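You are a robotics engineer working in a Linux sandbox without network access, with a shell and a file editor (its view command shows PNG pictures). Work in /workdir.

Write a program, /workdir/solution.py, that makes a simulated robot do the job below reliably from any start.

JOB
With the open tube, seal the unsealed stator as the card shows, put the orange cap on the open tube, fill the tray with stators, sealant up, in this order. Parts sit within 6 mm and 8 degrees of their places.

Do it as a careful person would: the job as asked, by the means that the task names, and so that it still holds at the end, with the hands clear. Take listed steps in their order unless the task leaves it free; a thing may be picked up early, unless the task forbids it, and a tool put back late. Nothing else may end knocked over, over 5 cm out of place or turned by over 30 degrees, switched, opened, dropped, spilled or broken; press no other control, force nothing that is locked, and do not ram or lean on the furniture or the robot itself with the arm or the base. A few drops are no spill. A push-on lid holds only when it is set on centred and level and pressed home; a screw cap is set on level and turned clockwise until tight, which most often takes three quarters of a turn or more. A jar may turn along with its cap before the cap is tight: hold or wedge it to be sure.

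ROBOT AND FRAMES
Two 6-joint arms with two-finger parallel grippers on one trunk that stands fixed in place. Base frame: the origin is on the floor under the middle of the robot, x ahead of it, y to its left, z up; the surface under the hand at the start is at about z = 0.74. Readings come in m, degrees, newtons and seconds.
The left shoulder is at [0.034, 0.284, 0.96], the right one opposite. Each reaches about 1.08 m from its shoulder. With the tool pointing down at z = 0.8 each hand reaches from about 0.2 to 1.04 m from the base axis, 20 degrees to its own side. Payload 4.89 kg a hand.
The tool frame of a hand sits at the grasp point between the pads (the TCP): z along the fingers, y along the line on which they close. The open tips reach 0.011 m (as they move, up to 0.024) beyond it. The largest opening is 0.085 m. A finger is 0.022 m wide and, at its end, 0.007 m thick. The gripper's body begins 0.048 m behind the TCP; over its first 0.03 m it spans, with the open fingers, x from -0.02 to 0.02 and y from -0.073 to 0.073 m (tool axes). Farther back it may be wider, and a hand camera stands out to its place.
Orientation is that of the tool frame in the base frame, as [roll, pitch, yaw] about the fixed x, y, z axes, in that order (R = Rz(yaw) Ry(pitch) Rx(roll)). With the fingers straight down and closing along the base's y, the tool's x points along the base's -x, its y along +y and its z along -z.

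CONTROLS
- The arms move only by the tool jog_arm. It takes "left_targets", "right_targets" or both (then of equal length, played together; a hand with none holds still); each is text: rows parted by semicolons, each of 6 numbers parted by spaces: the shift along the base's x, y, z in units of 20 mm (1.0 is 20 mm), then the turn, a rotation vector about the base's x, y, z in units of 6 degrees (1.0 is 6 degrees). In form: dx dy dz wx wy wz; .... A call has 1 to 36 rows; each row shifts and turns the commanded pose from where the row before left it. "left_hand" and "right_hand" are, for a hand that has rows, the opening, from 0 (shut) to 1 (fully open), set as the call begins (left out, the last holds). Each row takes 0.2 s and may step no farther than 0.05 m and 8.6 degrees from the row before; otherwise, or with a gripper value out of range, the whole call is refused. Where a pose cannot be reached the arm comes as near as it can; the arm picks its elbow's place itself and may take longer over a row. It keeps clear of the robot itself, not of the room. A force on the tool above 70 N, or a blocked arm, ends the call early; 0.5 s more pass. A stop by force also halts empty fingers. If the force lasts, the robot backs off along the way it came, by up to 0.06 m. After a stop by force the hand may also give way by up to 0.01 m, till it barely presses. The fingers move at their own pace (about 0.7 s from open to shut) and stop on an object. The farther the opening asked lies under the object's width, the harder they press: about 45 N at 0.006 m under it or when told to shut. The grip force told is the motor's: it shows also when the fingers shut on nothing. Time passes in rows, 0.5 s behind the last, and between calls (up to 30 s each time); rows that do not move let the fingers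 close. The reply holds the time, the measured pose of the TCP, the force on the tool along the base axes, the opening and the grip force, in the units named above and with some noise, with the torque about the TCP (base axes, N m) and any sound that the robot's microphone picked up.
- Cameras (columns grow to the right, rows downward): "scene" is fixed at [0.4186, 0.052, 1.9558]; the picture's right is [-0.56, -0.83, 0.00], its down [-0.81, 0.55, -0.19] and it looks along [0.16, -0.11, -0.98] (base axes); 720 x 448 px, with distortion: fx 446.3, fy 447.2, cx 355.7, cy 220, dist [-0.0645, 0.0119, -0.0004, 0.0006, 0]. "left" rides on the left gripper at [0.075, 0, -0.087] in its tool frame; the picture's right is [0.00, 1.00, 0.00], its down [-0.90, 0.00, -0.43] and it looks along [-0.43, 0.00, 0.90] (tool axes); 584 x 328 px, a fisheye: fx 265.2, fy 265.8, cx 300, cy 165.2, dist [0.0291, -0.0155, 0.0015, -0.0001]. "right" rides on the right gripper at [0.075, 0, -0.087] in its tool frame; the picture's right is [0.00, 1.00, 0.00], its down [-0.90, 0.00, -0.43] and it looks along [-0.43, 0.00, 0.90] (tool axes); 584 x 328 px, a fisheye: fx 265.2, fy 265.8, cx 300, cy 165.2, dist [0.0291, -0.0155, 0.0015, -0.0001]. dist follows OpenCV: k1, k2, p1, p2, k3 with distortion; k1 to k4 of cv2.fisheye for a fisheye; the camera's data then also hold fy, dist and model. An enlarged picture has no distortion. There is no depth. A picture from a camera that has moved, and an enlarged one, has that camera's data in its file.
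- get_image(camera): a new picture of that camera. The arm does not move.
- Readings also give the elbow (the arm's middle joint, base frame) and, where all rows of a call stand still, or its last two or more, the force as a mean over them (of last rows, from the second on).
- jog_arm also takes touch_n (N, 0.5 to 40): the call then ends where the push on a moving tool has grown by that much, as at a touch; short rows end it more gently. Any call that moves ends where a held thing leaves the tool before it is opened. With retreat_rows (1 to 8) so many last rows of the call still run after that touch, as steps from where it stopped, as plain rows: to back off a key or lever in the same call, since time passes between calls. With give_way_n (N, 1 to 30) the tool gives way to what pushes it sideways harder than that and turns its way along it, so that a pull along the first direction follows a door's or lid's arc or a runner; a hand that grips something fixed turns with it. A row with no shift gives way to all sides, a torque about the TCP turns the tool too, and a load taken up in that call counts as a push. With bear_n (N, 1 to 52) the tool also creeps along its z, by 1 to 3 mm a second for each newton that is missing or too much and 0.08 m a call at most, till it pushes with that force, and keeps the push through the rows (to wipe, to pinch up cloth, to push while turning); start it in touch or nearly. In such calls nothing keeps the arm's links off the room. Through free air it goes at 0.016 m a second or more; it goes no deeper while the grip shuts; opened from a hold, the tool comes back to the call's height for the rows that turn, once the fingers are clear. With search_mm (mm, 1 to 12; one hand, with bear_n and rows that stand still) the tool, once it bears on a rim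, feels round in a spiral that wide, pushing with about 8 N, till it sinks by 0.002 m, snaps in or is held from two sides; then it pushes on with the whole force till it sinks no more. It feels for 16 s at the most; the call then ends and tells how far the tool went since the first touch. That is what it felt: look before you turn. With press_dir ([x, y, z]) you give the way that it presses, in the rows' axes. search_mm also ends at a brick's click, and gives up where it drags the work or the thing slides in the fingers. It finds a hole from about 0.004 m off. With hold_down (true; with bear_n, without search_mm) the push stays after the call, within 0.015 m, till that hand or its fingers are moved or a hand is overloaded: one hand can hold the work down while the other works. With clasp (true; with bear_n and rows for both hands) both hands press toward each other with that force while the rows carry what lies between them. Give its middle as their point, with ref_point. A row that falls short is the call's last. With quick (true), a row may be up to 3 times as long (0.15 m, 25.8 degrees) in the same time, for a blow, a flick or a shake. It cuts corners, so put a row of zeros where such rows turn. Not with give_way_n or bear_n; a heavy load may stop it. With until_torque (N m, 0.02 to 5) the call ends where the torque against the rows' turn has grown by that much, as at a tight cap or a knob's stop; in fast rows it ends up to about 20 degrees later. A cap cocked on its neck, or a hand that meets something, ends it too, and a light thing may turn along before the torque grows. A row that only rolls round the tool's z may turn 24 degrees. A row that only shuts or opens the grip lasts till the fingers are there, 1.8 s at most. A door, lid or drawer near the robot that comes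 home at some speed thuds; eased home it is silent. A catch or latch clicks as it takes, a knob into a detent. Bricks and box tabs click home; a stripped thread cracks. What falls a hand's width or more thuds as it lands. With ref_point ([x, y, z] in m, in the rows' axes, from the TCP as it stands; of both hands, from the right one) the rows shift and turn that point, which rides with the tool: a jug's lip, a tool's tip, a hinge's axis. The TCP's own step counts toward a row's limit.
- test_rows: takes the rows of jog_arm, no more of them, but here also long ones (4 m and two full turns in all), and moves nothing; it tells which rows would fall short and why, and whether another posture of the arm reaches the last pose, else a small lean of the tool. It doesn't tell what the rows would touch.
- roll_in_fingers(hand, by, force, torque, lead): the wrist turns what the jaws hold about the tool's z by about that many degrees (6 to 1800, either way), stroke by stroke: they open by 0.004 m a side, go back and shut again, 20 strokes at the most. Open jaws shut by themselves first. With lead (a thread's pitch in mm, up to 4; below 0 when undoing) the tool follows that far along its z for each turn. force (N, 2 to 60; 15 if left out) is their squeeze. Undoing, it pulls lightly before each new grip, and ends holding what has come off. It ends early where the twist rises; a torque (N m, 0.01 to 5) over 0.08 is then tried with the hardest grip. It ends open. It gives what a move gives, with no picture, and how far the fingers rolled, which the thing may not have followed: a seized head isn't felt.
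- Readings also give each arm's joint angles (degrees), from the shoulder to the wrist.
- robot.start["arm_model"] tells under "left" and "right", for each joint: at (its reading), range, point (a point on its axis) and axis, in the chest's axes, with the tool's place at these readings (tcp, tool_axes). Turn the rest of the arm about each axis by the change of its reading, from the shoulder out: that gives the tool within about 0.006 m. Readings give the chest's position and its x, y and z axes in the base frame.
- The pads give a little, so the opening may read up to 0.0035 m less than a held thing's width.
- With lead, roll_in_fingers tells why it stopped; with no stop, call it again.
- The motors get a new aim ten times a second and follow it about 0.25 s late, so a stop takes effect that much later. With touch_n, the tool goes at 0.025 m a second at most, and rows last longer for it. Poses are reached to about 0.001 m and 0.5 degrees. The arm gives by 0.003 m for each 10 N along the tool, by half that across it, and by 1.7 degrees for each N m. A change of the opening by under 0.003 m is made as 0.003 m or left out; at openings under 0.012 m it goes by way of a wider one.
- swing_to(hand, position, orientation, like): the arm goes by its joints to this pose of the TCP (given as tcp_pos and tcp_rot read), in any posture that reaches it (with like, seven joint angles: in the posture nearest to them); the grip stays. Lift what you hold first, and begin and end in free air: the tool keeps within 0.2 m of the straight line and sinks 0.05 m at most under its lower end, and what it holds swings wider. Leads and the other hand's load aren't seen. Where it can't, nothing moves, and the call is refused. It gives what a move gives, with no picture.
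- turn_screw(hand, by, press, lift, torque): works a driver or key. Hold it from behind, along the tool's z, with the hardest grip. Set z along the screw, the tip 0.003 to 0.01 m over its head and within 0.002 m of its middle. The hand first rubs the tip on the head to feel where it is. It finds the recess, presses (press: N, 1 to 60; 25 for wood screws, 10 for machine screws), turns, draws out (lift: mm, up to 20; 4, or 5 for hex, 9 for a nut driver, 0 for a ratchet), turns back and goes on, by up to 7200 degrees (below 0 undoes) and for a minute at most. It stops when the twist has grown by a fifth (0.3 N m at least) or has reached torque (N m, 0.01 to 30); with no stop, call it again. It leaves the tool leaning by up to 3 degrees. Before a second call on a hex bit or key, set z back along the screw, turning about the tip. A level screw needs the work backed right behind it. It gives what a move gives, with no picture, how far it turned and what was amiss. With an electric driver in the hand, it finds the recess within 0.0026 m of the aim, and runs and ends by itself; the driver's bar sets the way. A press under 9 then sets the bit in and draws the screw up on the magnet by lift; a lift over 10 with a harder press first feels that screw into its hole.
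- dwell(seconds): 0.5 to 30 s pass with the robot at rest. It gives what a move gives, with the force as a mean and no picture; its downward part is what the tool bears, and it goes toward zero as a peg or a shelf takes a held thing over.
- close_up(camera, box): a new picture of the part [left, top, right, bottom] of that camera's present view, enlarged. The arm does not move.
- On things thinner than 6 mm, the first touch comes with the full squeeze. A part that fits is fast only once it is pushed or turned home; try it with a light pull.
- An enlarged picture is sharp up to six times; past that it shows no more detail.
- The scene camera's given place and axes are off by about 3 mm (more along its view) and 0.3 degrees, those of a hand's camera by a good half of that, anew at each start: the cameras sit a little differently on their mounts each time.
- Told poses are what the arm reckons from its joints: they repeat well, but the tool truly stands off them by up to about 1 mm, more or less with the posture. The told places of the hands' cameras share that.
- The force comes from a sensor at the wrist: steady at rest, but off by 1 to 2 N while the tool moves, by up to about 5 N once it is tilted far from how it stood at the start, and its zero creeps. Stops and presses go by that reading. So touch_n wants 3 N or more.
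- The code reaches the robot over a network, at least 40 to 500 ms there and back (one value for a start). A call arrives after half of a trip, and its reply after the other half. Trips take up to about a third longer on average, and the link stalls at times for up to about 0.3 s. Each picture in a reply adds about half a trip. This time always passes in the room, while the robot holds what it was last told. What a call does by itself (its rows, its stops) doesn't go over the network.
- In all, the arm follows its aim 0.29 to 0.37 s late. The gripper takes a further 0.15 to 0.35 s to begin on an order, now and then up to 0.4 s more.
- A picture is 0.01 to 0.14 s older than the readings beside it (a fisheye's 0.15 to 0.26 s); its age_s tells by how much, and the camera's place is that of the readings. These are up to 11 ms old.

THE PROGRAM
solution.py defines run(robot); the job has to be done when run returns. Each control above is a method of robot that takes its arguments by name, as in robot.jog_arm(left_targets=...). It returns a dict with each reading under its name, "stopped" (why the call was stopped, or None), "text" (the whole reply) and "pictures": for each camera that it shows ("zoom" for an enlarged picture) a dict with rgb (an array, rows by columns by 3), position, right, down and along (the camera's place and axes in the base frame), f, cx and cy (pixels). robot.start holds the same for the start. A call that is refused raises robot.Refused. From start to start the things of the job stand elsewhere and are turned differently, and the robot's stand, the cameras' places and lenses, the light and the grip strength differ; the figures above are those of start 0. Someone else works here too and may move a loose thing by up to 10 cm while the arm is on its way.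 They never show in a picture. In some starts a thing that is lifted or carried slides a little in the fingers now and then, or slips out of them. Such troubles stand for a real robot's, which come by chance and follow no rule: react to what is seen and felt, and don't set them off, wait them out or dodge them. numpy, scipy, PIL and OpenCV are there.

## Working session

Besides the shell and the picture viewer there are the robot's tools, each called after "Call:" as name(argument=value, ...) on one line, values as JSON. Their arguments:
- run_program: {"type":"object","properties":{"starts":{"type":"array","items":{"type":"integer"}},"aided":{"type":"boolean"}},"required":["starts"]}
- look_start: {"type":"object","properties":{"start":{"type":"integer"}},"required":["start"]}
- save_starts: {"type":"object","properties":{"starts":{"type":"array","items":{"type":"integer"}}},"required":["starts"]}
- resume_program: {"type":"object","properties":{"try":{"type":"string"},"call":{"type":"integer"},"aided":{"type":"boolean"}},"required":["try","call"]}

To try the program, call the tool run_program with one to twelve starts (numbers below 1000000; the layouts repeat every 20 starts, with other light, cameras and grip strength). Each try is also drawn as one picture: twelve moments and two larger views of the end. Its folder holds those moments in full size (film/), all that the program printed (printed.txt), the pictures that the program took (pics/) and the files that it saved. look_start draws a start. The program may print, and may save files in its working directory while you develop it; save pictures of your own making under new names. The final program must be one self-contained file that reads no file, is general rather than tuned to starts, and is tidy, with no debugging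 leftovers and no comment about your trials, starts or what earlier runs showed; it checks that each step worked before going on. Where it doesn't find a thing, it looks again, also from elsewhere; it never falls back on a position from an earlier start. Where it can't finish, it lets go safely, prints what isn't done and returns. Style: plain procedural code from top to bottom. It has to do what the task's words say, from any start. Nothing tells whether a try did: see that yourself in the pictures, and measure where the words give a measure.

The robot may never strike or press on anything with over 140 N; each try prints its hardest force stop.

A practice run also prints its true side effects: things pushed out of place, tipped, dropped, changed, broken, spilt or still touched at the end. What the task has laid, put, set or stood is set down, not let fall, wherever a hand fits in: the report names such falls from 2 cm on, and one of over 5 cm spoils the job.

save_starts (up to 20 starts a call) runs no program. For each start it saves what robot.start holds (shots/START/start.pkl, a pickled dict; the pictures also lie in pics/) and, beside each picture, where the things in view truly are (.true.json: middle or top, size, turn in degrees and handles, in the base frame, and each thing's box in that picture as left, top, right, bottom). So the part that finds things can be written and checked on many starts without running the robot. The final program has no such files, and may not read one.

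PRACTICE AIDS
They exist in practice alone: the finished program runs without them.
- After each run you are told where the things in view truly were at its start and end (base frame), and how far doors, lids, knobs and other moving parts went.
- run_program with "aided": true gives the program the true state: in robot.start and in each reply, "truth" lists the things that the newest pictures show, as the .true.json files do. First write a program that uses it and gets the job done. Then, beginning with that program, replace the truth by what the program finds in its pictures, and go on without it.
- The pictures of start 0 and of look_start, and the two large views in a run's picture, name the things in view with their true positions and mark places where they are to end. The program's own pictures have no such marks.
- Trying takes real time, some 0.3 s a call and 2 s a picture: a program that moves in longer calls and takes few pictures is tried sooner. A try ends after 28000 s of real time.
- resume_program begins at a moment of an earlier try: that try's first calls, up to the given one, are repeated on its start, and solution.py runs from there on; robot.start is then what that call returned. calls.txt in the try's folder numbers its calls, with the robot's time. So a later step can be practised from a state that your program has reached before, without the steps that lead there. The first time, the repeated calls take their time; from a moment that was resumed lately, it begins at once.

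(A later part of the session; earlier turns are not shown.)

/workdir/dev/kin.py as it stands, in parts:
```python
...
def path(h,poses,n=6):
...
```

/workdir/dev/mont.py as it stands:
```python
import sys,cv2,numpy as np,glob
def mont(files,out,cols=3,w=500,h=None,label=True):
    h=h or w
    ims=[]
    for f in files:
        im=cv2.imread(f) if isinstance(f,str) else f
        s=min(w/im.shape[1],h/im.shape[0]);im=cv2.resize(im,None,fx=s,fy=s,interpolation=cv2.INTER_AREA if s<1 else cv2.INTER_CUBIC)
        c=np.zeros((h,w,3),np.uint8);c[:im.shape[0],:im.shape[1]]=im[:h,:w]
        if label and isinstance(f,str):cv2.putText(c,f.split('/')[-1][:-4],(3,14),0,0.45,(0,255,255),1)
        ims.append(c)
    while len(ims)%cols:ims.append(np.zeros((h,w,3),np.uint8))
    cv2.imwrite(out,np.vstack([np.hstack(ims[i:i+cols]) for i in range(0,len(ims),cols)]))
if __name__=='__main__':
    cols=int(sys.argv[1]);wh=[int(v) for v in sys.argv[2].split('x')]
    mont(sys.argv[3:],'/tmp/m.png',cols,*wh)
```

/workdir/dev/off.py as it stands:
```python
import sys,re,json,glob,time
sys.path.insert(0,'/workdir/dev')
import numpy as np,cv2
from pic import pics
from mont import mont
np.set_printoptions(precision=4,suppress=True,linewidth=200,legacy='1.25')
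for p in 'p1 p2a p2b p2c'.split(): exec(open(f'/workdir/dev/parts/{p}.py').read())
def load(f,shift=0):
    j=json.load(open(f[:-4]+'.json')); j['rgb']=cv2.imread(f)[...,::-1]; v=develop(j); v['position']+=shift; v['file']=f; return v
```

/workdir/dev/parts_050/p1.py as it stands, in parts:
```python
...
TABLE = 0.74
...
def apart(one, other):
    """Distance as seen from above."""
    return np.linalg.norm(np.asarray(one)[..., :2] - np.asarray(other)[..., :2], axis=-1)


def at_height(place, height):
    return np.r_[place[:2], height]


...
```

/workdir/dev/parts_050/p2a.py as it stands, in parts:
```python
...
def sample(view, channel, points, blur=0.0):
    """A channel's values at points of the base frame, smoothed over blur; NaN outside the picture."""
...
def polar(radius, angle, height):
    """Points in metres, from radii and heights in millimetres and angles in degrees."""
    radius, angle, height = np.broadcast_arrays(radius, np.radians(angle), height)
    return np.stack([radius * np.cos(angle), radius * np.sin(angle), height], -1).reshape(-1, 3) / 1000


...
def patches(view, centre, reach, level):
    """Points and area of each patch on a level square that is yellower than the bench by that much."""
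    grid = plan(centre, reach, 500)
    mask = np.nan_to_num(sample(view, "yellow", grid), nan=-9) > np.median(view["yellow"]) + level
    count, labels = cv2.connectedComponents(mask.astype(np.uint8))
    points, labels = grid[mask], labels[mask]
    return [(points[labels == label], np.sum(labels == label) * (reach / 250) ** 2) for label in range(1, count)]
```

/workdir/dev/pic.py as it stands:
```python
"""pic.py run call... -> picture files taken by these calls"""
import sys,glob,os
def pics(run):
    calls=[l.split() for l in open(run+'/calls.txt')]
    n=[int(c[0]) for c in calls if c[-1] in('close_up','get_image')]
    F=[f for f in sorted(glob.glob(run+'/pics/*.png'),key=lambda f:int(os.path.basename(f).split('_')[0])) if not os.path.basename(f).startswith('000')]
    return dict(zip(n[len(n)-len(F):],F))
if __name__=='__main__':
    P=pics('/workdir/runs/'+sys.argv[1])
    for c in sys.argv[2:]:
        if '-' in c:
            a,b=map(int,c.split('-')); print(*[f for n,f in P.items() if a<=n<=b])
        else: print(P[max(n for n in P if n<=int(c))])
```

Call:
run_program(starts=[116,117,118,119,120,121,122,123])

```text
start 116: the program ran to its end; ended at 1073 s after 611 calls; force stops 0; side effects: none; picture: runs/050_start116/film.png
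truly, at the start (base frame, m): open tube middle [0.431, 0.009, 0.75], turned -88.0 degrees; unsealed stator middle [0.392, -0.171, 0.753], turned 87.0 degrees; taped stator middle [0.404, 0.177, 0.753], turned 107.0 degrees; taped stator middle [0.608, 0.188, 0.753], turned -145.0 degrees; taped stator middle [0.811, 0.195, 0.753], turned 154.0 degrees; taped stator middle [0.408, 0.346, 0.753], turned -159.0 degrees; taped stator middle [0.567, 0.338, 0.753], turned -91.0 degrees; taped stator middle [0.676, 0.37, 0.753], turned 154.0 degrees; taped stator middle [0.453, -0.438, 0.753], turned -174.0 degrees; taped stator middle [0.585, -0.456, 0.753], turned 98.0 degrees; taped stator middle [0.727, -0.485, 0.753], turned 89.0 degrees; taped stator middle [0.396, -0.592, 0.753], turned -42.0 degrees; taped stator middle [0.585, -0.59, 0.753], turned -150.0 degrees; orange cap middle [0.42, -0.298, 0.76], turned -92.0 degrees; batch stator tray middle [0.66, -0.13, 0.758], turned 0.0 degrees
truly, at the end (base frame, m): open tube middle [0.421, 0.011, 0.75], turned -87.0 degrees; taped stator middle [0.542, -0.299, 0.754], turned -150.0 degrees; unsealed stator middle [0.66, -0.188, 0.754], turned 88.0 degrees; taped stator middle [0.661, -0.08, 0.754], turned 107.0 degrees; taped stator middle [0.779, 0.032, 0.754], turned -146.0 degrees; taped stator middle [0.542, -0.19, 0.754], turned 154.0 degrees; taped stator middle [0.541, -0.08, 0.754], turned -158.0 degrees; taped stator middle [0.66, 0.032, 0.754], turned 179.0 degrees; taped stator middle [0.542, 0.03, 0.754], turned 156.0 degrees; taped stator middle [0.782, -0.188, 0.754], turned -173.0 degrees; taped stator middle [0.785, -0.299, 0.754], turned 100.0 degrees; taped stator middle [0.662, -0.3,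 0.754], turned 179.0 degrees; taped stator middle [0.779, -0.076, 0.754], turned -40.0 degrees; yellow plug middle [0.385, 0.53, 0.746], turned 90.0 degrees; green plug middle [0.45, 0.54, 0.746], turned 90.0 degrees; white plug middle [0.515, 0.53, 0.746], turned 90.0 degrees

start 117: the program ran to its end; ended at 1149 s after 588 calls; force stops 0; side effects: none; picture: runs/050_start117/film.png
truly, at the start (base frame, m): open tube middle [0.437, 0.172, 0.75], turned -84.0 degrees; unsealed stator middle [0.436, 0.004, 0.753], turned -18.0 degrees; taped stator middle [0.451, 0.345, 0.753], turned 137.0 degrees; taped stator middle [0.658, 0.316, 0.753], turned -82.0 degrees; taped stator middle [0.848, 0.336, 0.753], turned -28.0 degrees; taped stator middle [0.454, 0.496, 0.753], turned -71.0 degrees; taped stator middle [0.614, 0.478, 0.753], turned -30.0 degrees; taped stator middle [0.737, 0.521, 0.753], turned 76.0 degrees; taped stator middle [0.758, -0.31, 0.753], turned 52.0 degrees; taped stator middle [0.606, -0.294, 0.753], turned -56.0 degrees; taped stator middle [0.596, -0.465, 0.753], turned 108.0 degrees; taped stator middle [0.484, -0.476, 0.753], turned -173.0 degrees; taped stator middle [0.455, -0.233, 0.753], turned -102.0 degrees; orange cap middle [0.448, -0.135, 0.76], turned -88.0 degrees; batch stator tray middle [0.71, 0.02, 0.758], turned 0.0 degrees
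truly, at the end (base frame, m): open tube middle [0.434, 0.175, 0.75], turned -83.0 degrees; taped stator middle [0.59, -0.144, 0.754], turned 34.0 degrees; unsealed stator middle [0.709, -0.035, 0.754], turned -18.0 degrees; taped stator middle [0.709, 0.075, 0.754], turned 138.0 degrees; taped stator middle [0.828, 0.184, 0.754], turned -80.0 degrees; taped stator middle [0.589, 0.074, 0.754], turned -27.0 degrees; taped stator middle [0.589, 0.185, 0.754], turned -70.0 degrees; taped stator middle [0.71, 0.183, 0.754], turned -108.0 degrees; taped stator middle [0.829, 0.073, 0.754], turned 76.0 degrees; taped stator middle [0.709, -0.146, 0.754], turned 143.0 degrees; taped stator middle [0.829, -0.144, 0.754], turned -57.0 degrees; taped stator middle [0.829, -0.034, 0.754], turned -99.0 degrees; taped stator middle [0.588, -0.035, 0.754], turned -103.0 degrees; yellow plug middle [0.435, 0.68, 0.746], turned 90.0 degrees; green plug middle [0.5, 0.69, 0.746], turned 90.0 degrees; white plug middle [0.565, 0.68, 0.746], turned 90.0 degrees

start 118: the program ran to its end; ended at 1315 s after 661 calls; force stops 0; side effects: none; picture: runs/050_start118/film.png
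truly, at the start (base frame, m): open tube middle [0.479, -0.048, 0.75], turned -79.0 degrees; unsealed stator middle [0.484, -0.21, 0.753], turned 2.0 degrees; taped stator middle [0.481, 0.118, 0.753], turned 177.0 degrees; taped stator middle [0.588, 0.111, 0.753], turned -95.0 degrees; taped stator middle [0.881, 0.122, 0.753], turned -32.0 degrees; taped stator middle [0.566, 0.339, 0.753], turned 45.0 degrees; taped stator middle [0.706, 0.218, 0.753], turned 154.0 degrees; taped stator middle [0.952, 0.251, 0.753], turned 143.0 degrees; taped stator middle [0.531, -0.509, 0.753], turned -120.0 degrees; taped stator middle [0.653, -0.507, 0.753], turned 8.0 degrees; taped stator middle [0.776, -0.487, 0.753], turned 138.0 degrees; taped stator middle [0.518, -0.658, 0.753], turned -65.0 degrees; taped stator middle [0.718, -0.649, 0.753], turned -155.0 degrees; orange cap middle [0.513, -0.353, 0.76], turned -83.0 degrees; batch stator tray middle [0.76, -0.18, 0.758], turned 0.0 degrees
truly, at the end (base frame, m): open tube middle [0.48, -0.043, 0.75], turned -79.0 degrees; taped stator middle [0.643, -0.345, 0.754], turned -156.0 degrees; unsealed stator middle [0.882, -0.126, 0.754], turned 2.0 degrees; taped stator middle [0.76, -0.018, 0.754], turned 87.0 degrees; taped stator middle [0.642, -0.014, 0.754], turned -68.0 degrees; taped stator middle [0.758, -0.125, 0.754], turned -32.0 degrees; taped stator middle [0.639, -0.125, 0.754], turned 46.0 degrees; taped stator middle [0.879, -0.015, 0.754], turned 147.0 degrees; taped stator middle [0.64, -0.236, 0.754], turned 143.0 degrees; taped stator middle [0.882, -0.235, 0.754], turned -121.0 degrees; taped stator middle [0.762, -0.346, 0.754], turned 99.0 degrees; taped stator middle [0.882, -0.346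, 0.754], turned 140.0 degrees; taped stator middle [0.763, -0.235, 0.754], turned -65.0 degrees; yellow plug middle [0.485, 0.48, 0.746], turned 90.0 degrees; green plug middle [0.55, 0.49, 0.746], turned 90.0 degrees; white plug middle [0.615, 0.48, 0.746], turned 90.0 degrees

start 119: the program ran to its end; ended at 1390 s after 687 calls; force stops 0; side effects: none; picture: runs/050_start119/film.png
truly, at the start (base frame, m): open tube middle [0.422, 0.09, 0.75], turned -83.0 degrees; unsealed stator middle [0.395, -0.102, 0.753], turned 30.0 degrees; taped stator middle [0.415, 0.3, 0.753], turned -53.0 degrees; taped stator middle [0.53, 0.276, 0.753], turned -88.0 degrees; taped stator middle [0.649, 0.275, 0.753], turned 66.0 degrees; taped stator middle [0.414, 0.46, 0.753], turned -156.0 degrees; taped stator middle [0.555, 0.39, 0.753], turned -35.0 degrees; taped stator middle [0.686, 0.441, 0.753], turned 48.0 degrees; taped stator middle [0.387, -0.32, 0.753], turned 73.0 degrees; taped stator middle [0.564, -0.337, 0.753], turned 22.0 degrees; taped stator middle [0.789, -0.371, 0.753], turned -34.0 degrees; taped stator middle [0.43, -0.488, 0.753], turned -63.0 degrees; taped stator middle [0.606, -0.493, 0.753], turned 33.0 degrees; orange cap middle [0.438, -0.218, 0.76], turned -87.0 degrees; batch stator tray middle [0.66, -0.03, 0.758], turned 0.0 degrees
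truly, at the end (base frame, m): open tube middle [0.42, 0.092, 0.75], turned 97.0 degrees; taped stator middle [0.541, -0.195, 0.754], turned -64.0 degrees; unsealed stator middle [0.661, -0.086, 0.754], turned 32.0 degrees; taped stator middle [0.542, 0.026, 0.754], turned -55.0 degrees; taped stator middle [0.663, 0.135, 0.754], turned -178.0 degrees; taped stator middle [0.785, 0.131, 0.754], turned 67.0 degrees; taped stator middle [0.664, 0.024, 0.754], turned -157.0 degrees; taped stator middle [0.545, 0.136, 0.754], turned -35.0 degrees; taped stator middle [0.782, 0.02, 0.754], turned 48.0 degrees; taped stator middle [0.541, -0.086, 0.754], turned 72.0 degrees; taped stator middle [0.781, -0.197, 0.754], turned 22.0 degrees; taped stator middle [0.66, -0.197, 0.754], turned 55.0 degrees; taped stator middle [0.78, -0.088, 0.754], turned -43.0 degrees; yellow plug middle [0.385, 0.63, 0.746], turned 90.0 degrees; green plug middle [0.45, 0.64, 0.746], turned 90.0 degrees; white plug middle [0.515, 0.63, 0.746], turned 90.0 degrees

start 120: the program ran to its end; ended at 1128 s after 608 calls; force stops 0; side effects: none; picture: runs/050_start120/film.png
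truly, at the start (base frame, m): open tube middle [0.429, -0.012, 0.75], turned -92.0 degrees; unsealed stator middle [0.441, -0.189, 0.753], turned -22.0 degrees; taped stator middle [0.517, 0.164, 0.753], turned 3.0 degrees; taped stator middle [0.658, 0.178, 0.753], turned -105.0 degrees; taped stator middle [0.843, 0.174, 0.753], turned 89.0 degrees; taped stator middle [0.452, 0.286, 0.753], turned -117.0 degrees; taped stator middle [0.585, 0.366, 0.753], turned -1.0 degrees; taped stator middle [0.854, 0.331, 0.753], turned 65.0 degrees; taped stator middle [0.455, -0.439, 0.753], turned -119.0 degrees; taped stator middle [0.648, -0.455, 0.753], turned 0.0 degrees; taped stator middle [0.778, -0.485, 0.753], turned -63.0 degrees; taped stator middle [0.442, -0.596, 0.753], turned -85.0 degrees; taped stator middle [0.601, -0.616, 0.753], turned 15.0 degrees; batch stator tray middle [0.71, -0.13, 0.758], turned 0.0 degrees; orange cap middle [0.396, -0.318, 0.76], turned -96.0 degrees
truly, at the end (base frame, m): open tube middle [0.43, -0.01, 0.75], turned -92.0 degrees; taped stator middle [0.589, -0.295, 0.754], turned -83.0 degrees; unsealed stator middle [0.71, -0.185, 0.754], turned -22.0 degrees; taped stator middle [0.712, 0.034, 0.754], turned -88.0 degrees; taped stator middle [0.829, 0.033, 0.754], turned -104.0 degrees; taped stator middle [0.591, -0.188, 0.754], turned 88.0 degrees; taped stator middle [0.592, -0.077, 0.754], turned -117.0 degrees; taped stator middle [0.71, -0.079, 0.754], turned -2.0 degrees; taped stator middle [0.592, 0.031, 0.754], turned 68.0 degrees; taped stator middle [0.831, -0.077, 0.754], turned -119.0 degrees; taped stator middle [0.828, -0.297, 0.754], turned -1.0 degrees; taped stator middle [0.71, -0.296, 0.754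], turned 27.0 degrees; taped stator middle [0.83, -0.187, 0.754], turned 31.0 degrees; yellow plug middle [0.435, 0.53, 0.746], turned 90.0 degrees; green plug middle [0.5, 0.54, 0.746], turned 90.0 degrees; white plug middle [0.565, 0.53, 0.746], turned 90.0 degrees

start 121: the program ran to its end; ended at 952 s after 582 calls; force stops 0; side effects: none; picture: runs/050_start121/film.png
truly, at the start (base frame, m): open tube middle [0.486, -0.065, 0.75], turned -94.0 degrees; unsealed stator middle [0.505, -0.228, 0.753], turned 15.0 degrees; taped stator middle [0.537, 0.23, 0.753], turned 122.0 degrees; taped stator middle [0.676, 0.222, 0.753], turned -34.0 degrees; taped stator middle [0.852, 0.21, 0.753], turned -102.0 degrees; taped stator middle [0.517, 0.378, 0.753], turned 165.0 degrees; taped stator middle [0.692, 0.348, 0.753], turned -158.0 degrees; taped stator middle [0.889, 0.347, 0.753], turned -132.0 degrees; taped stator middle [0.501, -0.477, 0.753], turned 72.0 degrees; taped stator middle [0.645, -0.477, 0.753], turned 12.0 degrees; taped stator middle [0.94, -0.445, 0.753], turned 48.0 degrees; taped stator middle [0.547, -0.606, 0.753], turned 45.0 degrees; taped stator middle [0.76, -0.589, 0.753], turned 72.0 degrees; orange cap middle [0.442, -0.369, 0.76], turned -98.0 degrees; batch stator tray middle [0.76, -0.13, 0.758], turned 0.0 degrees
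truly, at the end (base frame, m): open tube middle [0.485, -0.064, 0.75], turned -94.0 degrees; unsealed stator middle [0.638, -0.296, 0.754], turned 15.0 degrees; taped stator middle [0.76, 0.032, 0.754], turned 32.0 degrees; taped stator middle [0.879, 0.034, 0.754], turned -36.0 degrees; taped stator middle [0.637, -0.186, 0.754], turned -102.0 degrees; taped stator middle [0.759, -0.079, 0.754], turned 165.0 degrees; taped stator middle [0.641, 0.034, 0.754], turned -158.0 degrees; taped stator middle [0.638, -0.076, 0.754], turned -132.0 degrees; taped stator middle [0.761, -0.188, 0.754], turned 72.0 degrees; taped stator middle [0.879, -0.297, 0.754], turned 12.0 degrees; taped stator middle [0.88, -0.078, 0.754], turned 49.0 degrees; taped stator middle [0.879, -0.187, 0.754], turned 45.0 degrees; taped stator middle [0.758, -0.298, 0.754], turned 177.0 degrees; yellow plug middle [0.485, 0.53, 0.746], turned 90.0 degrees; green plug middle [0.55, 0.54, 0.746], turned 90.0 degrees; white plug middle [0.615, 0.53, 0.746], turned 90.0 degrees

start 122: the program ran to its end; ended at 692 s after 388 calls; force stops 0; side effects: none; picture: runs/050_start122/film.png
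truly, at the start (base frame, m): open tube middle [0.455, 0.099, 0.75], turned -82.0 degrees; unsealed stator middle [0.449, -0.102, 0.753], turned 65.0 degrees; taped stator middle [0.491, 0.265, 0.753], turned 5.0 degrees; taped stator middle [0.603, 0.311, 0.753], turned -101.0 degrees; taped stator middle [0.744, 0.267, 0.753], turned -111.0 degrees; taped stator middle [0.456, 0.432, 0.753], turned 130.0 degrees; taped stator middle [0.672, 0.47, 0.753], turned -30.0 degrees; taped stator middle [0.93, 0.38, 0.753], turned 22.0 degrees; taped stator middle [0.449, -0.309, 0.753], turned -85.0 degrees; taped stator middle [0.607, -0.37, 0.753], turned 26.0 degrees; taped stator middle [0.816, -0.365, 0.753], turned -165.0 degrees; taped stator middle [0.486, -0.439, 0.753], turned 22.0 degrees; taped stator middle [0.624, -0.548, 0.753], turned -73.0 degrees; orange cap middle [0.476, -0.208, 0.76], turned -86.0 degrees; batch stator tray middle [0.71, -0.03, 0.758], turned 0.0 degrees
truly, at the end (base frame, m): open tube middle [0.47, 0.138, 0.75], turned -114.0 degrees; unsealed stator middle [0.449, -0.102, 0.753], turned 65.0 degrees; taped stator middle [0.491, 0.265, 0.753], turned 5.0 degrees; taped stator middle [0.603, 0.311, 0.753], turned -101.0 degrees; taped stator middle [0.744, 0.267, 0.753], turned -111.0 degrees; taped stator middle [0.456, 0.432, 0.753], turned 130.0 degrees; taped stator middle [0.672, 0.47, 0.753], turned -30.0 degrees; taped stator middle [0.93, 0.38, 0.753], turned 22.0 degrees; taped stator middle [0.449, -0.309, 0.753], turned -85.0 degrees; taped stator middle [0.607, -0.37, 0.753], turned 26.0 degrees; taped stator middle [0.816, -0.365, 0.753], turned -165.0 degrees; taped stator middle [0.486, -0.439, 0.753], turned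 22.0 degrees; taped stator middle [0.624, -0.548, 0.753], turned -73.0 degrees; yellow plug middle [0.435, 0.63, 0.746], turned 90.0 degrees; orange cap middle [0.476, -0.208, 0.76], turned -86.0 degrees; green plug middle [0.5, 0.64, 0.746], turned 90.0 degrees
Not done: capping the tube, filling the tray (the cap was not found).

start 123: the program ran to its end; ended at 963 s after 621 calls; force stops 0; side effects: harm booked: fouled (batch stator0, law seal: 0 to 1); harm booked: stray ml (batch stator0, law seal: 0.0 to 0.1122); picture: runs/050_start123/film.png
truly, at the start (base frame, m): open tube middle [0.496, 0.051, 0.75], turned -80.0 degrees; unsealed stator middle [0.487, -0.155, 0.753], turned -94.0 degrees; taped stator middle [0.517, 0.279, 0.753], turned 64.0 degrees; taped stator middle [0.644, 0.216, 0.753], turned -84.0 degrees; taped stator middle [0.906, 0.233, 0.753], turned 61.0 degrees; taped stator middle [0.615, 0.486, 0.753], turned -20.0 degrees; taped stator middle [0.662, 0.336, 0.753], turned -40.0 degrees; taped stator middle [0.855, 0.406, 0.753], turned 88.0 degrees; taped stator middle [0.625, -0.418, 0.753], turned 130.0 degrees; taped stator middle [0.811, -0.385, 0.753], turned 104.0 degrees; taped stator middle [0.838, -0.536, 0.753], turned -93.0 degrees; taped stator middle [0.495, -0.599, 0.753], turned -95.0 degrees; taped stator middle [0.668, -0.544, 0.753], turned -112.0 degrees; orange cap middle [0.525, -0.256, 0.76], turned -84.0 degrees; batch stator tray middle [0.76, -0.08, 0.758], turned 0.0 degrees; white plug middle [0.615, 0.58, 0.746], turned 90.0 degrees
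truly, at the end (base frame, m): open tube middle [0.495, 0.053, 0.75], turned -80.0 degrees; taped stator middle [0.64, -0.245, 0.754], turned -81.0 degrees; unsealed stator middle [0.641, -0.136, 0.754], turned -94.0 degrees; taped stator middle [0.641, 0.082, 0.754], turned 64.0 degrees; taped stator middle [0.88, 0.082, 0.754], turned -84.0 degrees; taped stator middle [0.881, -0.029, 0.754], turned 60.0 degrees; taped stator middle [0.76, -0.028, 0.754], turned 28.0 degrees; taped stator middle [0.761, 0.083, 0.754], turned -130.0 degrees; taped stator middle [0.639, -0.028, 0.754], turned 88.0 degrees; taped stator middle [0.762, -0.246, 0.754], turned -140.0 degrees; taped stator middle [0.879, -0.247, 0.754], turned 103.0 degrees; taped stator middle [0.879, -0.136, 0.754], turned -33.0 degrees; taped stator middle [0.76, -0.137, 0.754], turned -35.0 degrees; yellow plug middle [0.485, 0.58, 0.746], turned 90.0 degrees; green plug middle [0.55, 0.59, 0.746], turned 90.0 degrees; white plug middle [0.615, 0.58, 0.746], turned 90.0 degrees
```

```bash
cd /workdir; cat dev/dabs.py; for k in 116 117 118 119 120 121 122 123; do echo -n "$k: "; grep "< dab\|< change\|< find_stator\|left the tool" runs/050_start$k/log.txt | sed 's/.*< change \(....\).*/c\1/; s/.*< dab \(.*\)/=\1 /; s/.*find_stator.*/FS /; s/.*left the tool.*/SLIP /' | tr -d '\n'; echo; done; awk '/> cap_tube/{n++} n>=1' runs/050_start122/log.txt | grep -v "fit \|bead_volume" | cut -c1-150 | head -90
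```

```text
"""dabs.py run -> before/after montage of each dab"""
import sys,re,json,cv2,numpy as np
sys.path.insert(0,'/workdir/dev')
from pic import pics
from mont import mont
def dabs(run):
    P=pics(run);out=[];start=None
    for l in open(run+'/log.txt'):
        m=re.search(r'#(\d+) +< change ([\d.]+)',l)
        if m: out.append([P[max(n for n in P if n<int(m[1]))],P[int(m[1])],float(m[2]),None,False])
        if 'DATA' in l and 'True' in l: out[-1][-1]=True
    return out
if __name__=='__main__':
    ims=[]
    for r in sys.argv[1:]:
        D=dabs('/workdir/runs/'+r)
        for k in (0,1):
            for i in range(11):
                if i>=len(D): ims.append(np.zeros((9,9,3),np.uint8));continue
                im=cv2.imread(D[i][k]);im=cv2.resize(im,(190,190),interpolation=cv2.INTER_AREA)
                cv2.circle(im,(95,95),2,(0,0,255),1)
                if k: cv2.putText(im,'%.2f %s'%(D[i][2],'BAD' if D[i][4] else ''),(3,14),0,0.5,(0,255,255),1)
                ims.append(im)
    mont(ims,'/tmp/m.png',11,175)
116: FS c0.79=1 c0.80=1 c0.92=1 c0.94=1 c0.91=1 c0.78=1 c0.39=0.5 c0.73=1 c0.69=1 
117: FS c0.88=1 c0.86=1 c0.96=1 c0.93=1 c0.75=1 c0.78=1 c0.81=1 c0.55=1 SLIP 
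118: FS c0.84=1 SLIP c0.92=1 c0.93=1 c0.94=1 c0.86=1 SLIP c0.61=1 SLIP c0.88=1 c0.85=1 
119: FS SLIP =0 c0.80=1 SLIP c0.82=1 c0.94=1 =None FS c0.94=1 c0.82=1 c0.60=1 c0.36=0.5 c0.58=1 c0.48=1 
120: FS c0.90SLIP =1 c0.84=1 c0.95=1 c0.94=1 c0.84=1 c0.78=1 c0.82=1 c0.64=1 
121: FS c0.86=1 c0.91=1 c0.91=1 c0.98=1 c0.94=1 c0.88=1 c0.90=1 c0.81=1 
122: FS c0.86=1 c0.82=1 c0.94=1 c0.96=1 c0.88=1 c0.37=0.5 c0.72=1 c0.73=1 c0.89=1 
123: FS c0.89=1 c0.68=1 c0.94=1 c0.94=1 c0.78=1 c0.74=1 c0.72=1 c0.70=1 SLIP SLIP 
 559.1 #330 > cap_tube ()
 564.3 #331  move r [ 0.42   -0.3715  1.08  ] [ 0. -0.] err [0.2 0.7 0.3] F[ 0.2  0.1 -1.2] w0.0853 g0.1
 564.3 #331  > stand_tube ()
 566.2 #332   grip l 0.0420 w0.0425 g0.0
 566.2 #332   > locate_tube (False)
 566.2 #332    > find_tube ()
 567.8 #333     move r [ 0.42   -0.3715  1.08  ] [0. 0.] err [0.2 0.8 0.2] F[ 0.3  0.  -1.1] w0.0853 g0.1
 571.8 #334     move l [0.5361 0.0913 1.0595] [ -0. -25.] err [-0.4 -0.2 -0.7] F[-0.7  0.9  0.7] w0.0425 g0.1
 591.7 #336     move l [0.4946 0.0952 0.92  ] [99.  0.] err [ 0.5  0.5 -0.8] F[-0.7 -0.3  0.3] w0.0425 g0.0
 594.3 #338     move l [0.4155 0.0832 0.92  ] [99.  0.] err [ 0.1 -0.3  0.1] F[ 0.1 -0.1  0.2] w0.0425 g0.0
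 594.3 #339    < find_tube [ 0.4664  0.014   0.7598 -0.1393  0.983  -0.1196]
 594.3 #339   < locate_tube [ 0.4664  0.014   0.7598 -0.1393  0.983  -0.1196]
 598.0 #340   move l [0.4557 0.089  0.8063] [98. 10.] err [-0.2  0.1  0.3] F[-0.8 -0.3  0.8] w0.0425 g0.1
 601.2 #341   move l [0.4557 0.089  0.7663] [98. 10.] err [ 0.1 -0.  -0. ] F[-1.2  0.4  0.7] w0.0425 g0.0
 601.2 #342   > lift_tube ()
 603.6 #343    grip l 0.0266 w0.0295 g8.7
 603.6 #343    < close_on_tube 8.7
 605.2 #344    move l [0.4559 0.089  0.7964] [98. 10.] err [-0.1  0.   0.1] F[-0.8  0.1 -0.4] w0.0295 g8.5
 605.2 #344   < lift_tube True
 606.8 #345   move l [0.4558 0.089  0.83  ] [98. 10.] err [ 0.   0.1 -0.1] F[-1.  -0.1 -0.6] w0.0295 g8.3
 611.1 #346   move l [0.463  0.111  0.8556] [ 60. -74.] err [-0.7  0.6 -0.8] F[-2.4  0.5 -1. ] w0.0295 g8.7
 616.4 #347   move r [ 0.5402 -0.0032  1.0819] [130.  20.] err [-0.2  0.9  0.1] F[-0.6  0.4  0.1] w0.0853 g0.1
 616.4 #347   > see_nozzle ()
 616.4 #349   < see_nozzle 2.145
 620.5 #350   move l [0.4617 0.1125 0.8391] [ 60. -75.] err [ 0.5 -0.3  0.1] F[-2.8  0.2 -0.6] w0.0295 g8.5
 620.5 #350   > see_nozzle ()
 620.5 #352   < see_nozzle 4.19
 620.5 #352  < stand_tube True
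 620.5 #353  < cap_depth None
 620.5 #353  > slip_cap_on ()
 620.5 #353   > take_cap ()
 620.5 #353    > find_cap ()
 628.0 #354     move r [ 0.5306 -0.2318  1.0595] [  0. -25.] err [-0.7 -1.   1.1] F[-0.8  1.1  0.4] w0.0853 g0.1
 631.3 #356     move r [ 0.525  -0.21    0.8566] [  0. -15.] err [-0.  -0.1  0.2] F[-0.7  0.6 -0.2] w0.0395 g0.0
 633.6 #358     move r [ 0.525  -0.2101  0.86  ] [  0. -15.] err [ 0.3  0.  -0.3] F[-0.6  0.4 -0.4] w0.0395 g0.1
 636.6 #359     move r [ 0.6806 -0.1518  1.0595] [ -0. -25.] err [-0.4  0.4  0.3] F[-0.5  0.8 -0.1] w0.0395 g0.1
 640.3 #361     move r [ 0.5241 -0.2095  0.8566] [ -0. -15.] err [-0.  -0.7  0.1] F[-0.2  0.7 -0.6] w0.0395 g0.1
 642.5 #363     move r [ 0.5241 -0.2102  0.86  ] [ -0. -15.] err [ 0.1  0.3 -0.4] F[-0.5  0.1 -0.7] w0.0395 g0.1
 645.6 #364     move r [ 0.4512 -0.3818  1.0595] [  0. -25.] err [ 0.3 -0.1 -0.1] F[-0.6  1.1 -0.2] w0.0395 g0.0
 649.2 #366     move r [ 0.5253 -0.2096  0.8566] [  0. -15.] err [-0.6 -0.4 -0.3] F[-1.2  0.4 -0.1] w0.0395 g0.1
 651.5 #368     move r [ 0.5247 -0.21    0.86  ] [  0. -15.] err [ 0.3 -0.4  0.1] F[-0.6  0.5 -0.1] w0.0395 g0.1
 654.5 #369     move r [ 0.4512 -0.0518  1.0595] [  0. -25.] err [-0.2  0.   0. ] F[-0.9  0.8 -0.7] w0.0395 g0.1
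 658.1 #371     move r [ 0.5246 -0.2101  0.8566] [ -0. -15.] err [ 0.3 -0.3 -0.5] F[-0.8  0.6 -0.6] w0.0395 g0.1
 660.4 #373     move r [ 0.5249 -0.2104  0.86  ] [ -0. -15.] err [ 0.   0.2 -0.1] F[-1.2  1.2 -1.1] w0.0395 g0.0
 663.8 #374     move r [ 0.7306 -0.3915  1.0595] [ -0. -25.] err [0.7 0.5 0.8] F[-0.7  1.2  0.1] w0.0395 g0.1
 667.8 #376     move r [ 0.5246 -0.209   0.8566] [  0. -15.] err [-0.5  0.2 -0.8] F[-0.4  0.7 -0.5] w0.0395 g0.1
 670.0 #378     move r [ 0.5241 -0.2088  0.86  ] [  0. -15.] err [ 0.1 -0.1 -0.1] F[-0.6  0.8 -0.8] w0.0395 g0.0
 673.3 #379     move r [ 0.6639 -0.044   1.0595] [  0. -25.] err [-0.5 -0.3  0.4] F[-1.   1.3  0.3] w0.0395 g0.1
 677.1 #381     move r [ 0.5235 -0.2105  0.8566] [ -0. -15.] err [ 0.4 -0.3  0.5] F[-0.6  0.7 -0.2] w0.0395 g0.1
 679.4 #383 move r [ 0.5239 -0.2108  0.87  ] [ -0. -15.] err [-0.2  0.3 -0.6] F[-0.6  1.4 -1.4] w0.0395 g0.1
 682.6 #384 move r [ 0.42   -0.3715  1.08  ] [-0.  0.] err [ 0.2 -0.3  0.4] F[-0.1  0.2 -1.3] w0.0853 g0.1
 684.1 #385 NOTE ['stopped in row 3 (left hand): the force on the tool changed by as much as was asked; the commanded pose now li']
 684.1 #385 move l [0.4622 0.1121 0.765 ] [ 60. -75.] err [-0.2  0.  71.4] F[-2.3  0.  -0.6] w0.0300 g9.3 FAIL
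 686.1 #386 grip l 0.0850 w0.0853 g0.0
 687.8 #387 move l [0.4621 0.1121 0.87  ] [ 60. -75.] err [-0.1  0.   0.2] F[-2.6  0.2 -0.9] w0.0853 g0.1
 692.0 #388 move l [0.42 0.5  1.08] [ 0. -0.] err [0.2 0.1 0.1] F[-0.1 -0.9  0.1] w0.0853 g0.0
 692.0 #388 mount {'left': array([-0.0027, -0.0007, -0.0002]), 'right': array([ 0.0012,  0.0016, -0.0018])}
```

```bash
cd /workdir; python3 dev/mont.py 4 450x330 $(python3 dev/pic.py 050_start122 354-362); cat > /tmp/t5.py <<'EOF'
exec(open('/workdir/dev/off.py').read())
import os
for run in sorted(glob.glob('/workdir/runs/0[45]*_start*')):
    if not os.path.exists(run+'/log.txt'): continue
    L=open(run+'/log.txt').read(); m=re.search(r'#(\d+) +> find_cap',L)
    if not m: continue
    P=pics(run); fs=[P[n] for n in sorted(P) if n>int(m[1])][:2]; out=[]
    place=None
    for f in fs:
        v=load(f)
        if place is None:
            c=at_height(v['position']-[0.05,0,0],TABLE+0.01); reach=0.4
        else: c,reach=at_height(place,TABLE+0.01),0.05
        ps=[(pts,a) for pts,a in patches(v,c,reach,0.5) if a>70e-6]
        pts,a=min(ps,key=lambda p:apart(p[0].mean(0),c)); place=pts.mean(0)
        mo=np.median(sample(v,'orange',pts[:,None])); my=np.median(sample(v,'yellow',pts[:,None]))
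        out.append('area %4.0f or %.2f bg %.2f ye %.2f bg %.2f'%(a*1e6,mo-np.median(v['orange']),np.median(v['orange']),my-np.median(v['yellow']),np.median(v['yellow'])))
    print(run[-12:],' | '.join(out))
EOF
python3 /tmp/t5.py
```

```text
s/041_start0 area  131 or 0.30 bg 0.01 ye 0.74 bg 0.12 | area  152 or 0.27 bg 0.01 ye 0.80 bg 0.08
s/041_start1 area  156 or 0.32 bg -0.10 ye 0.79 bg -0.02 | area  153 or 0.30 bg -0.09 ye 0.86 bg -0.06
s/041_start4 area  113 or 0.30 bg -0.03 ye 0.76 bg 0.08 | area  149 or 0.32 bg -0.04 ye 0.90 bg 0.04
s/041_start5 area  102 or 0.30 bg 0.01 ye 0.74 bg 0.09 | area  149 or 0.30 bg 0.01 ye 0.87 bg 0.03
s/041_start6 area  120 or 0.32 bg -0.06 ye 0.73 bg 0.00 | area  143 or 0.31 bg -0.06 ye 0.89 bg -0.04
s/041_start7 area   87 or 0.31 bg -0.05 ye 0.68 bg 0.00 | area  152 or 0.32 bg -0.06 ye 0.84 bg -0.03
043_start108 area  136 or 0.32 bg -0.02 ye 0.76 bg 0.02 | area  141 or 0.30 bg -0.02 ye 0.89 bg -0.02
043_start110 area   95 or 0.29 bg 0.00 ye 0.67 bg 0.06 | area  138 or 0.27 bg 0.00 ye 0.80 bg 0.02
043_start112 area   97 or 0.29 bg 0.00 ye 0.67 bg 0.09 | area  152 or 0.31 bg -0.01 ye 0.86 bg 0.05
043_start113 area  105 or 0.31 bg 0.00 ye 0.69 bg 0.07 | area  144 or 0.30 bg 0.01 ye 0.85 bg 0.03
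043_start114 area   97 or 0.29 bg -0.01 ye 0.72 bg 0.10 | area  147 or 0.31 bg -0.01 ye 0.88 bg 0.04
050_start116 area   72 or 0.30 bg 0.00 ye 0.66 bg 0.07 | area  144 or 0.31 bg 0.00 ye 0.86 bg 0.03
050_start117 area  113 or 0.31 bg -0.06 ye 0.74 bg -0.02 | area  147 or 0.32 bg -0.07 ye 0.91 bg -0.07
050_start118 area   97 or 0.29 bg 0.03 ye 0.71 bg 0.13 | area  151 or 0.31 bg 0.03 ye 0.88 bg 0.08
050_start119 area   92 or 0.31 bg 0.00 ye 0.73 bg 0.12 | area  157 or 0.32 bg 0.00 ye 0.83 bg 0.11
050_start120 area  128 or 0.31 bg -0.01 ye 0.75 bg 0.09 | area  147 or 0.31 bg -0.01 ye 0.89 bg 0.05
050_start121 area  156 or 0.31 bg 0.03 ye 0.73 bg 0.10 | area  159 or 0.29 bg 0.03 ye 0.86 bg 0.06
050_start122 area   92 or 0.28 bg 0.05 ye 0.76 bg 0.15 | area  142 or 0.21 bg 0.05 ye 0.73 bg 0.11
050_start123 area  100 or 0.31 bg 0.00 ye 0.73 bg 0.14 | area  149 or 0.28 bg -0.01 ye 0.84 bg 0.09
```

View /tmp/m.png

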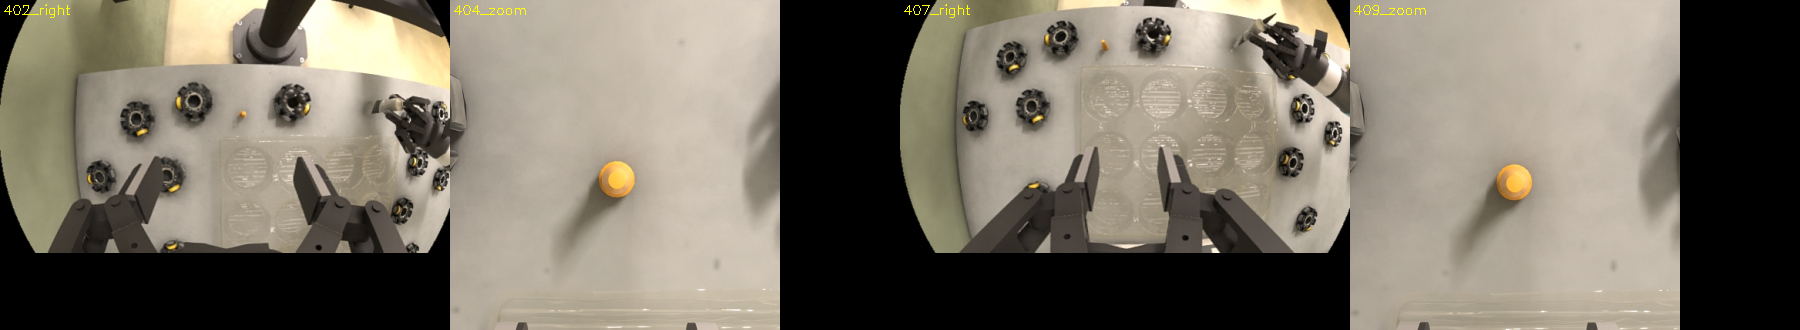

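```bash
cd /workdir; cat > /tmp/t5.py <<'EOF'
exec(open('/workdir/dev/off.py').read())
import os
def feat(v,pts):
    o=sample(v,'orange',pts[:,None])[:,0]-np.median(v['orange']); 
    ring=sample(v,'light',pts.mean(0)+polar([[20],[26]],np.arange(0,360,10),0)[None])[0]
    dark=np.nanmean(ring<np.median(sample(v,'light',pts[:,None]))-0.7)
    return np.percentile(o,50),np.percentile(o,85),dark
for run in sorted(glob.glob('/workdir/runs/0[45]*_start*')):
    if not os.path.exists(run+'/log.txt'): continue
    L=open(run+'/log.txt').read(); m=re.search(r'#(\d+) +> find_cap',L)
    if not m: continue
    P=pics(run); fs=[P[n] for n in sorted(P) if n>int(m[1])][:2]; out=[]
    place=None
    for f in fs:
        v=load(f)
        if place is None:
            c=at_height(v['position']-[0.05,0,0],TABLE+0.01); reach=0.4
        else: c,reach=at_height(place,TABLE+0.01),0.05
        ps=sorted([(pts,a) for pts,a in patches(v,c,reach,0.4) if 40e-6<a<1200e-6],key=lambda p:apart(p[0].mean(0),c))
        pts,a=ps[0]; place=pts.mean(0)
        out.append('area %4.0f %.2f %.2f d%.2f'%(a*1e6,*feat(v,pts)))
        if ps[1:]: 
            F=np.array([feat(v,p) for p,a in ps[1:]]); out.append('others %d max %.2f %.2f dmin %.2f'%(len(F),*F.max(0)[:2],F[:,2].min()))
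    # tape close
    m=re.search(r'#(\d+) +< inspect',L); v=load(P[max(n for n in P if n<=int(m[1]))]); c=v['position']+v['axes'][:,2]*(TABLE-v['position'][2])/v['axes'][2,2]
    ps=[(p,a) for p,a in patches(v,c,0.07,0.4) if 100e-6<a<1200e-6]
    out.append('tape '+' '.join('%.0f %.2f %.2f d%.2f'%(a*1e6,*feat(v,p)) for p,a in ps[:1]))
    print(run[-8:],' | '.join(out))
EOF
python3 /tmp/t5.py 2>&1 | grep -v Warn
```

```text
1_start0 area  159 0.29 0.35 d0.00 | others 5 max 0.16 0.18 dmin 0.08 | area  165 0.26 0.31 d0.00 | tape 259 0.18 0.20 d0.31
1_start1 area  195 0.30 0.36 d0.00 | others 4 max 0.16 0.19 dmin 0.17 | area  162 0.30 0.34 d0.00 | tape 243 0.18 0.20 d0.31
1_start4 area  138 0.29 0.34 d0.00 | others 12 max 0.17 0.19 dmin 0.00 | area  162 0.31 0.35 d0.00 | tape 247 0.20 0.21 d0.33
1_start5 area  118 0.29 0.32 d0.00 | others 4 max 0.16 0.18 dmin 0.12 | area  168 0.29 0.34 d0.00 | tape 260 0.17 0.19 d0.35
1_start6 area  151 0.31 0.35 d0.00 | others 3 max 0.16 0.18 dmin 0.18 | area  164 0.30 0.34 d0.00 | tape 248 0.19 0.20 d0.35
1_start7 area  123 0.29 0.33 d0.00 | others 5 max 0.17 0.19 dmin 0.10 | area  168 0.31 0.36 d0.00 | tape 262 0.20 0.21 d0.29
start108 area  164 0.30 0.36 d0.00 | others 3 max 0.16 0.18 dmin 0.18 | area  157 0.29 0.33 d0.00 | tape 251 0.20 0.21 d0.32
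start110 area  120 0.27 0.33 d0.00 | others 5 max 0.16 0.17 dmin 0.08 | area  157 0.27 0.31 d0.00 | tape 237 0.12 0.19 d0.31
start112 area  120 0.28 0.33 d0.00 | others 5 max 0.17 0.18 dmin 0.04 | area  161 0.31 0.34 d0.00 | tape 249 0.19 0.21 d0.36
start113 area  128 0.30 0.33 d0.00 | others 6 max 0.17 0.19 dmin 0.01 | area  161 0.30 0.34 d0.00 | tape 265 0.19 0.20 d0.29
start114 area  128 0.28 0.31 d0.00 | others 4 max 0.16 0.19 dmin 0.11 | area  167 0.30 0.35 d0.00 | tape 248 0.18 0.20 d0.32
start116 area  102 0.29 0.32 d0.00 | others 6 max 0.17 0.19 dmin 0.17 | area  159 0.30 0.34 d0.00 | tape 237 0.18 0.20 d0.32
start117 area  128 0.30 0.33 d0.00 | others 5 max 0.17 0.19 dmin 0.07 | area  163 0.31 0.36 d0.00 | tape 256 0.20 0.21 d0.32
start118 area  128 0.28 0.30 d0.00 | others 6 max 0.17 0.19 dmin 0.06 | area  163 0.30 0.34 d0.00 | tape 255 0.20 0.22 d0.22
start119 area  133 0.28 0.33 d0.00 | others 4 max 0.17 0.19 dmin 0.14 | area  162 0.32 0.37 d0.00 | tape 247 0.19 0.20 d0.31
start120 area  156 0.30 0.34 d0.00 | others 5 max 0.16 0.18 dmin 0.07 | area  165 0.30 0.34 d0.00 | tape 259 0.20 0.21 d0.31
start121 area  189 0.30 0.37 d0.00 | others 5 max 0.19 0.24 dmin 0.00 | area  167 0.29 0.33 d0.00 | tape 250 0.18 0.20 d0.28
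start122 area  113 0.26 0.32 d0.00 | others 7 max 0.17 0.20 dmin 0.00 | area  159 0.21 0.29 d0.00 | tape 243 0.08 0.19 d0.28
start123 area  133 0.29 0.35 d0.00 | others 6 max 0.16 0.20 dmin 0.00 | area  166 0.27 0.33 d0.00 | tape 245 0.18 0.20 d0.31
```

```bash
cd /workdir; python3 dev/dabs.py 050_start123 050_start121 050_start119; grep "< see_nozzle\|bead_volume\|< dab\|< change" runs/050_start123/log.txt | sed 's/.*< //' | tr '\n' ' ' | sed 's/bead_volume/bv/g; s/dab \S*/&\n/g' | cut -c1-220
```

```text
bv 3.263 bv 2.855 bv 5.278 bv 15.91 bv 26.1 bv 35.57 bv 35.57 see_nozzle 35.57 change 0.8968 bv 2.855 dab 1
 bv 3.263 bv 2.145 bv 13.58 bv 35.57 bv 33.52 see_nozzle 33.52 change 0.6825 bv 3.263 dab 1
 bv 2.483 bv 13.58 bv 33.52 bv 33.52 see_nozzle 33.52 change 0.9444 bv 2.145 dab 1
 bv 2.855 bv 19.87 bv 27.84 bv 27.84 see_nozzle 27.84 change 0.9444 bv 2.145 dab 1
 bv 2.855 bv 2.855 bv 19.87 bv 27.84 bv 27.84 see_nozzle 27.84 change 0.7817 bv 2.483 dab 1
 bv 2.855 bv 24.44 bv 33.52 bv 29.66 see_nozzle 29.66 change 0.746 bv 2.483 dab 1
 bv 2.855 bv 2.855 bv 13.58 bv 31.55 bv 33.52 see_nozzle 33.52 change 0.7262 bv 2.145 dab 1
 bv 2.855 bv 2.855 bv 14.71 bv 35.57 bv 33.52 see_nozzle 33.52 change 0.7024 bv 2.855 dab 1
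 bv 2.855 bv 7.989 see_nozzle 7.989 bv 2.483 see_nozzle 2.483 
```

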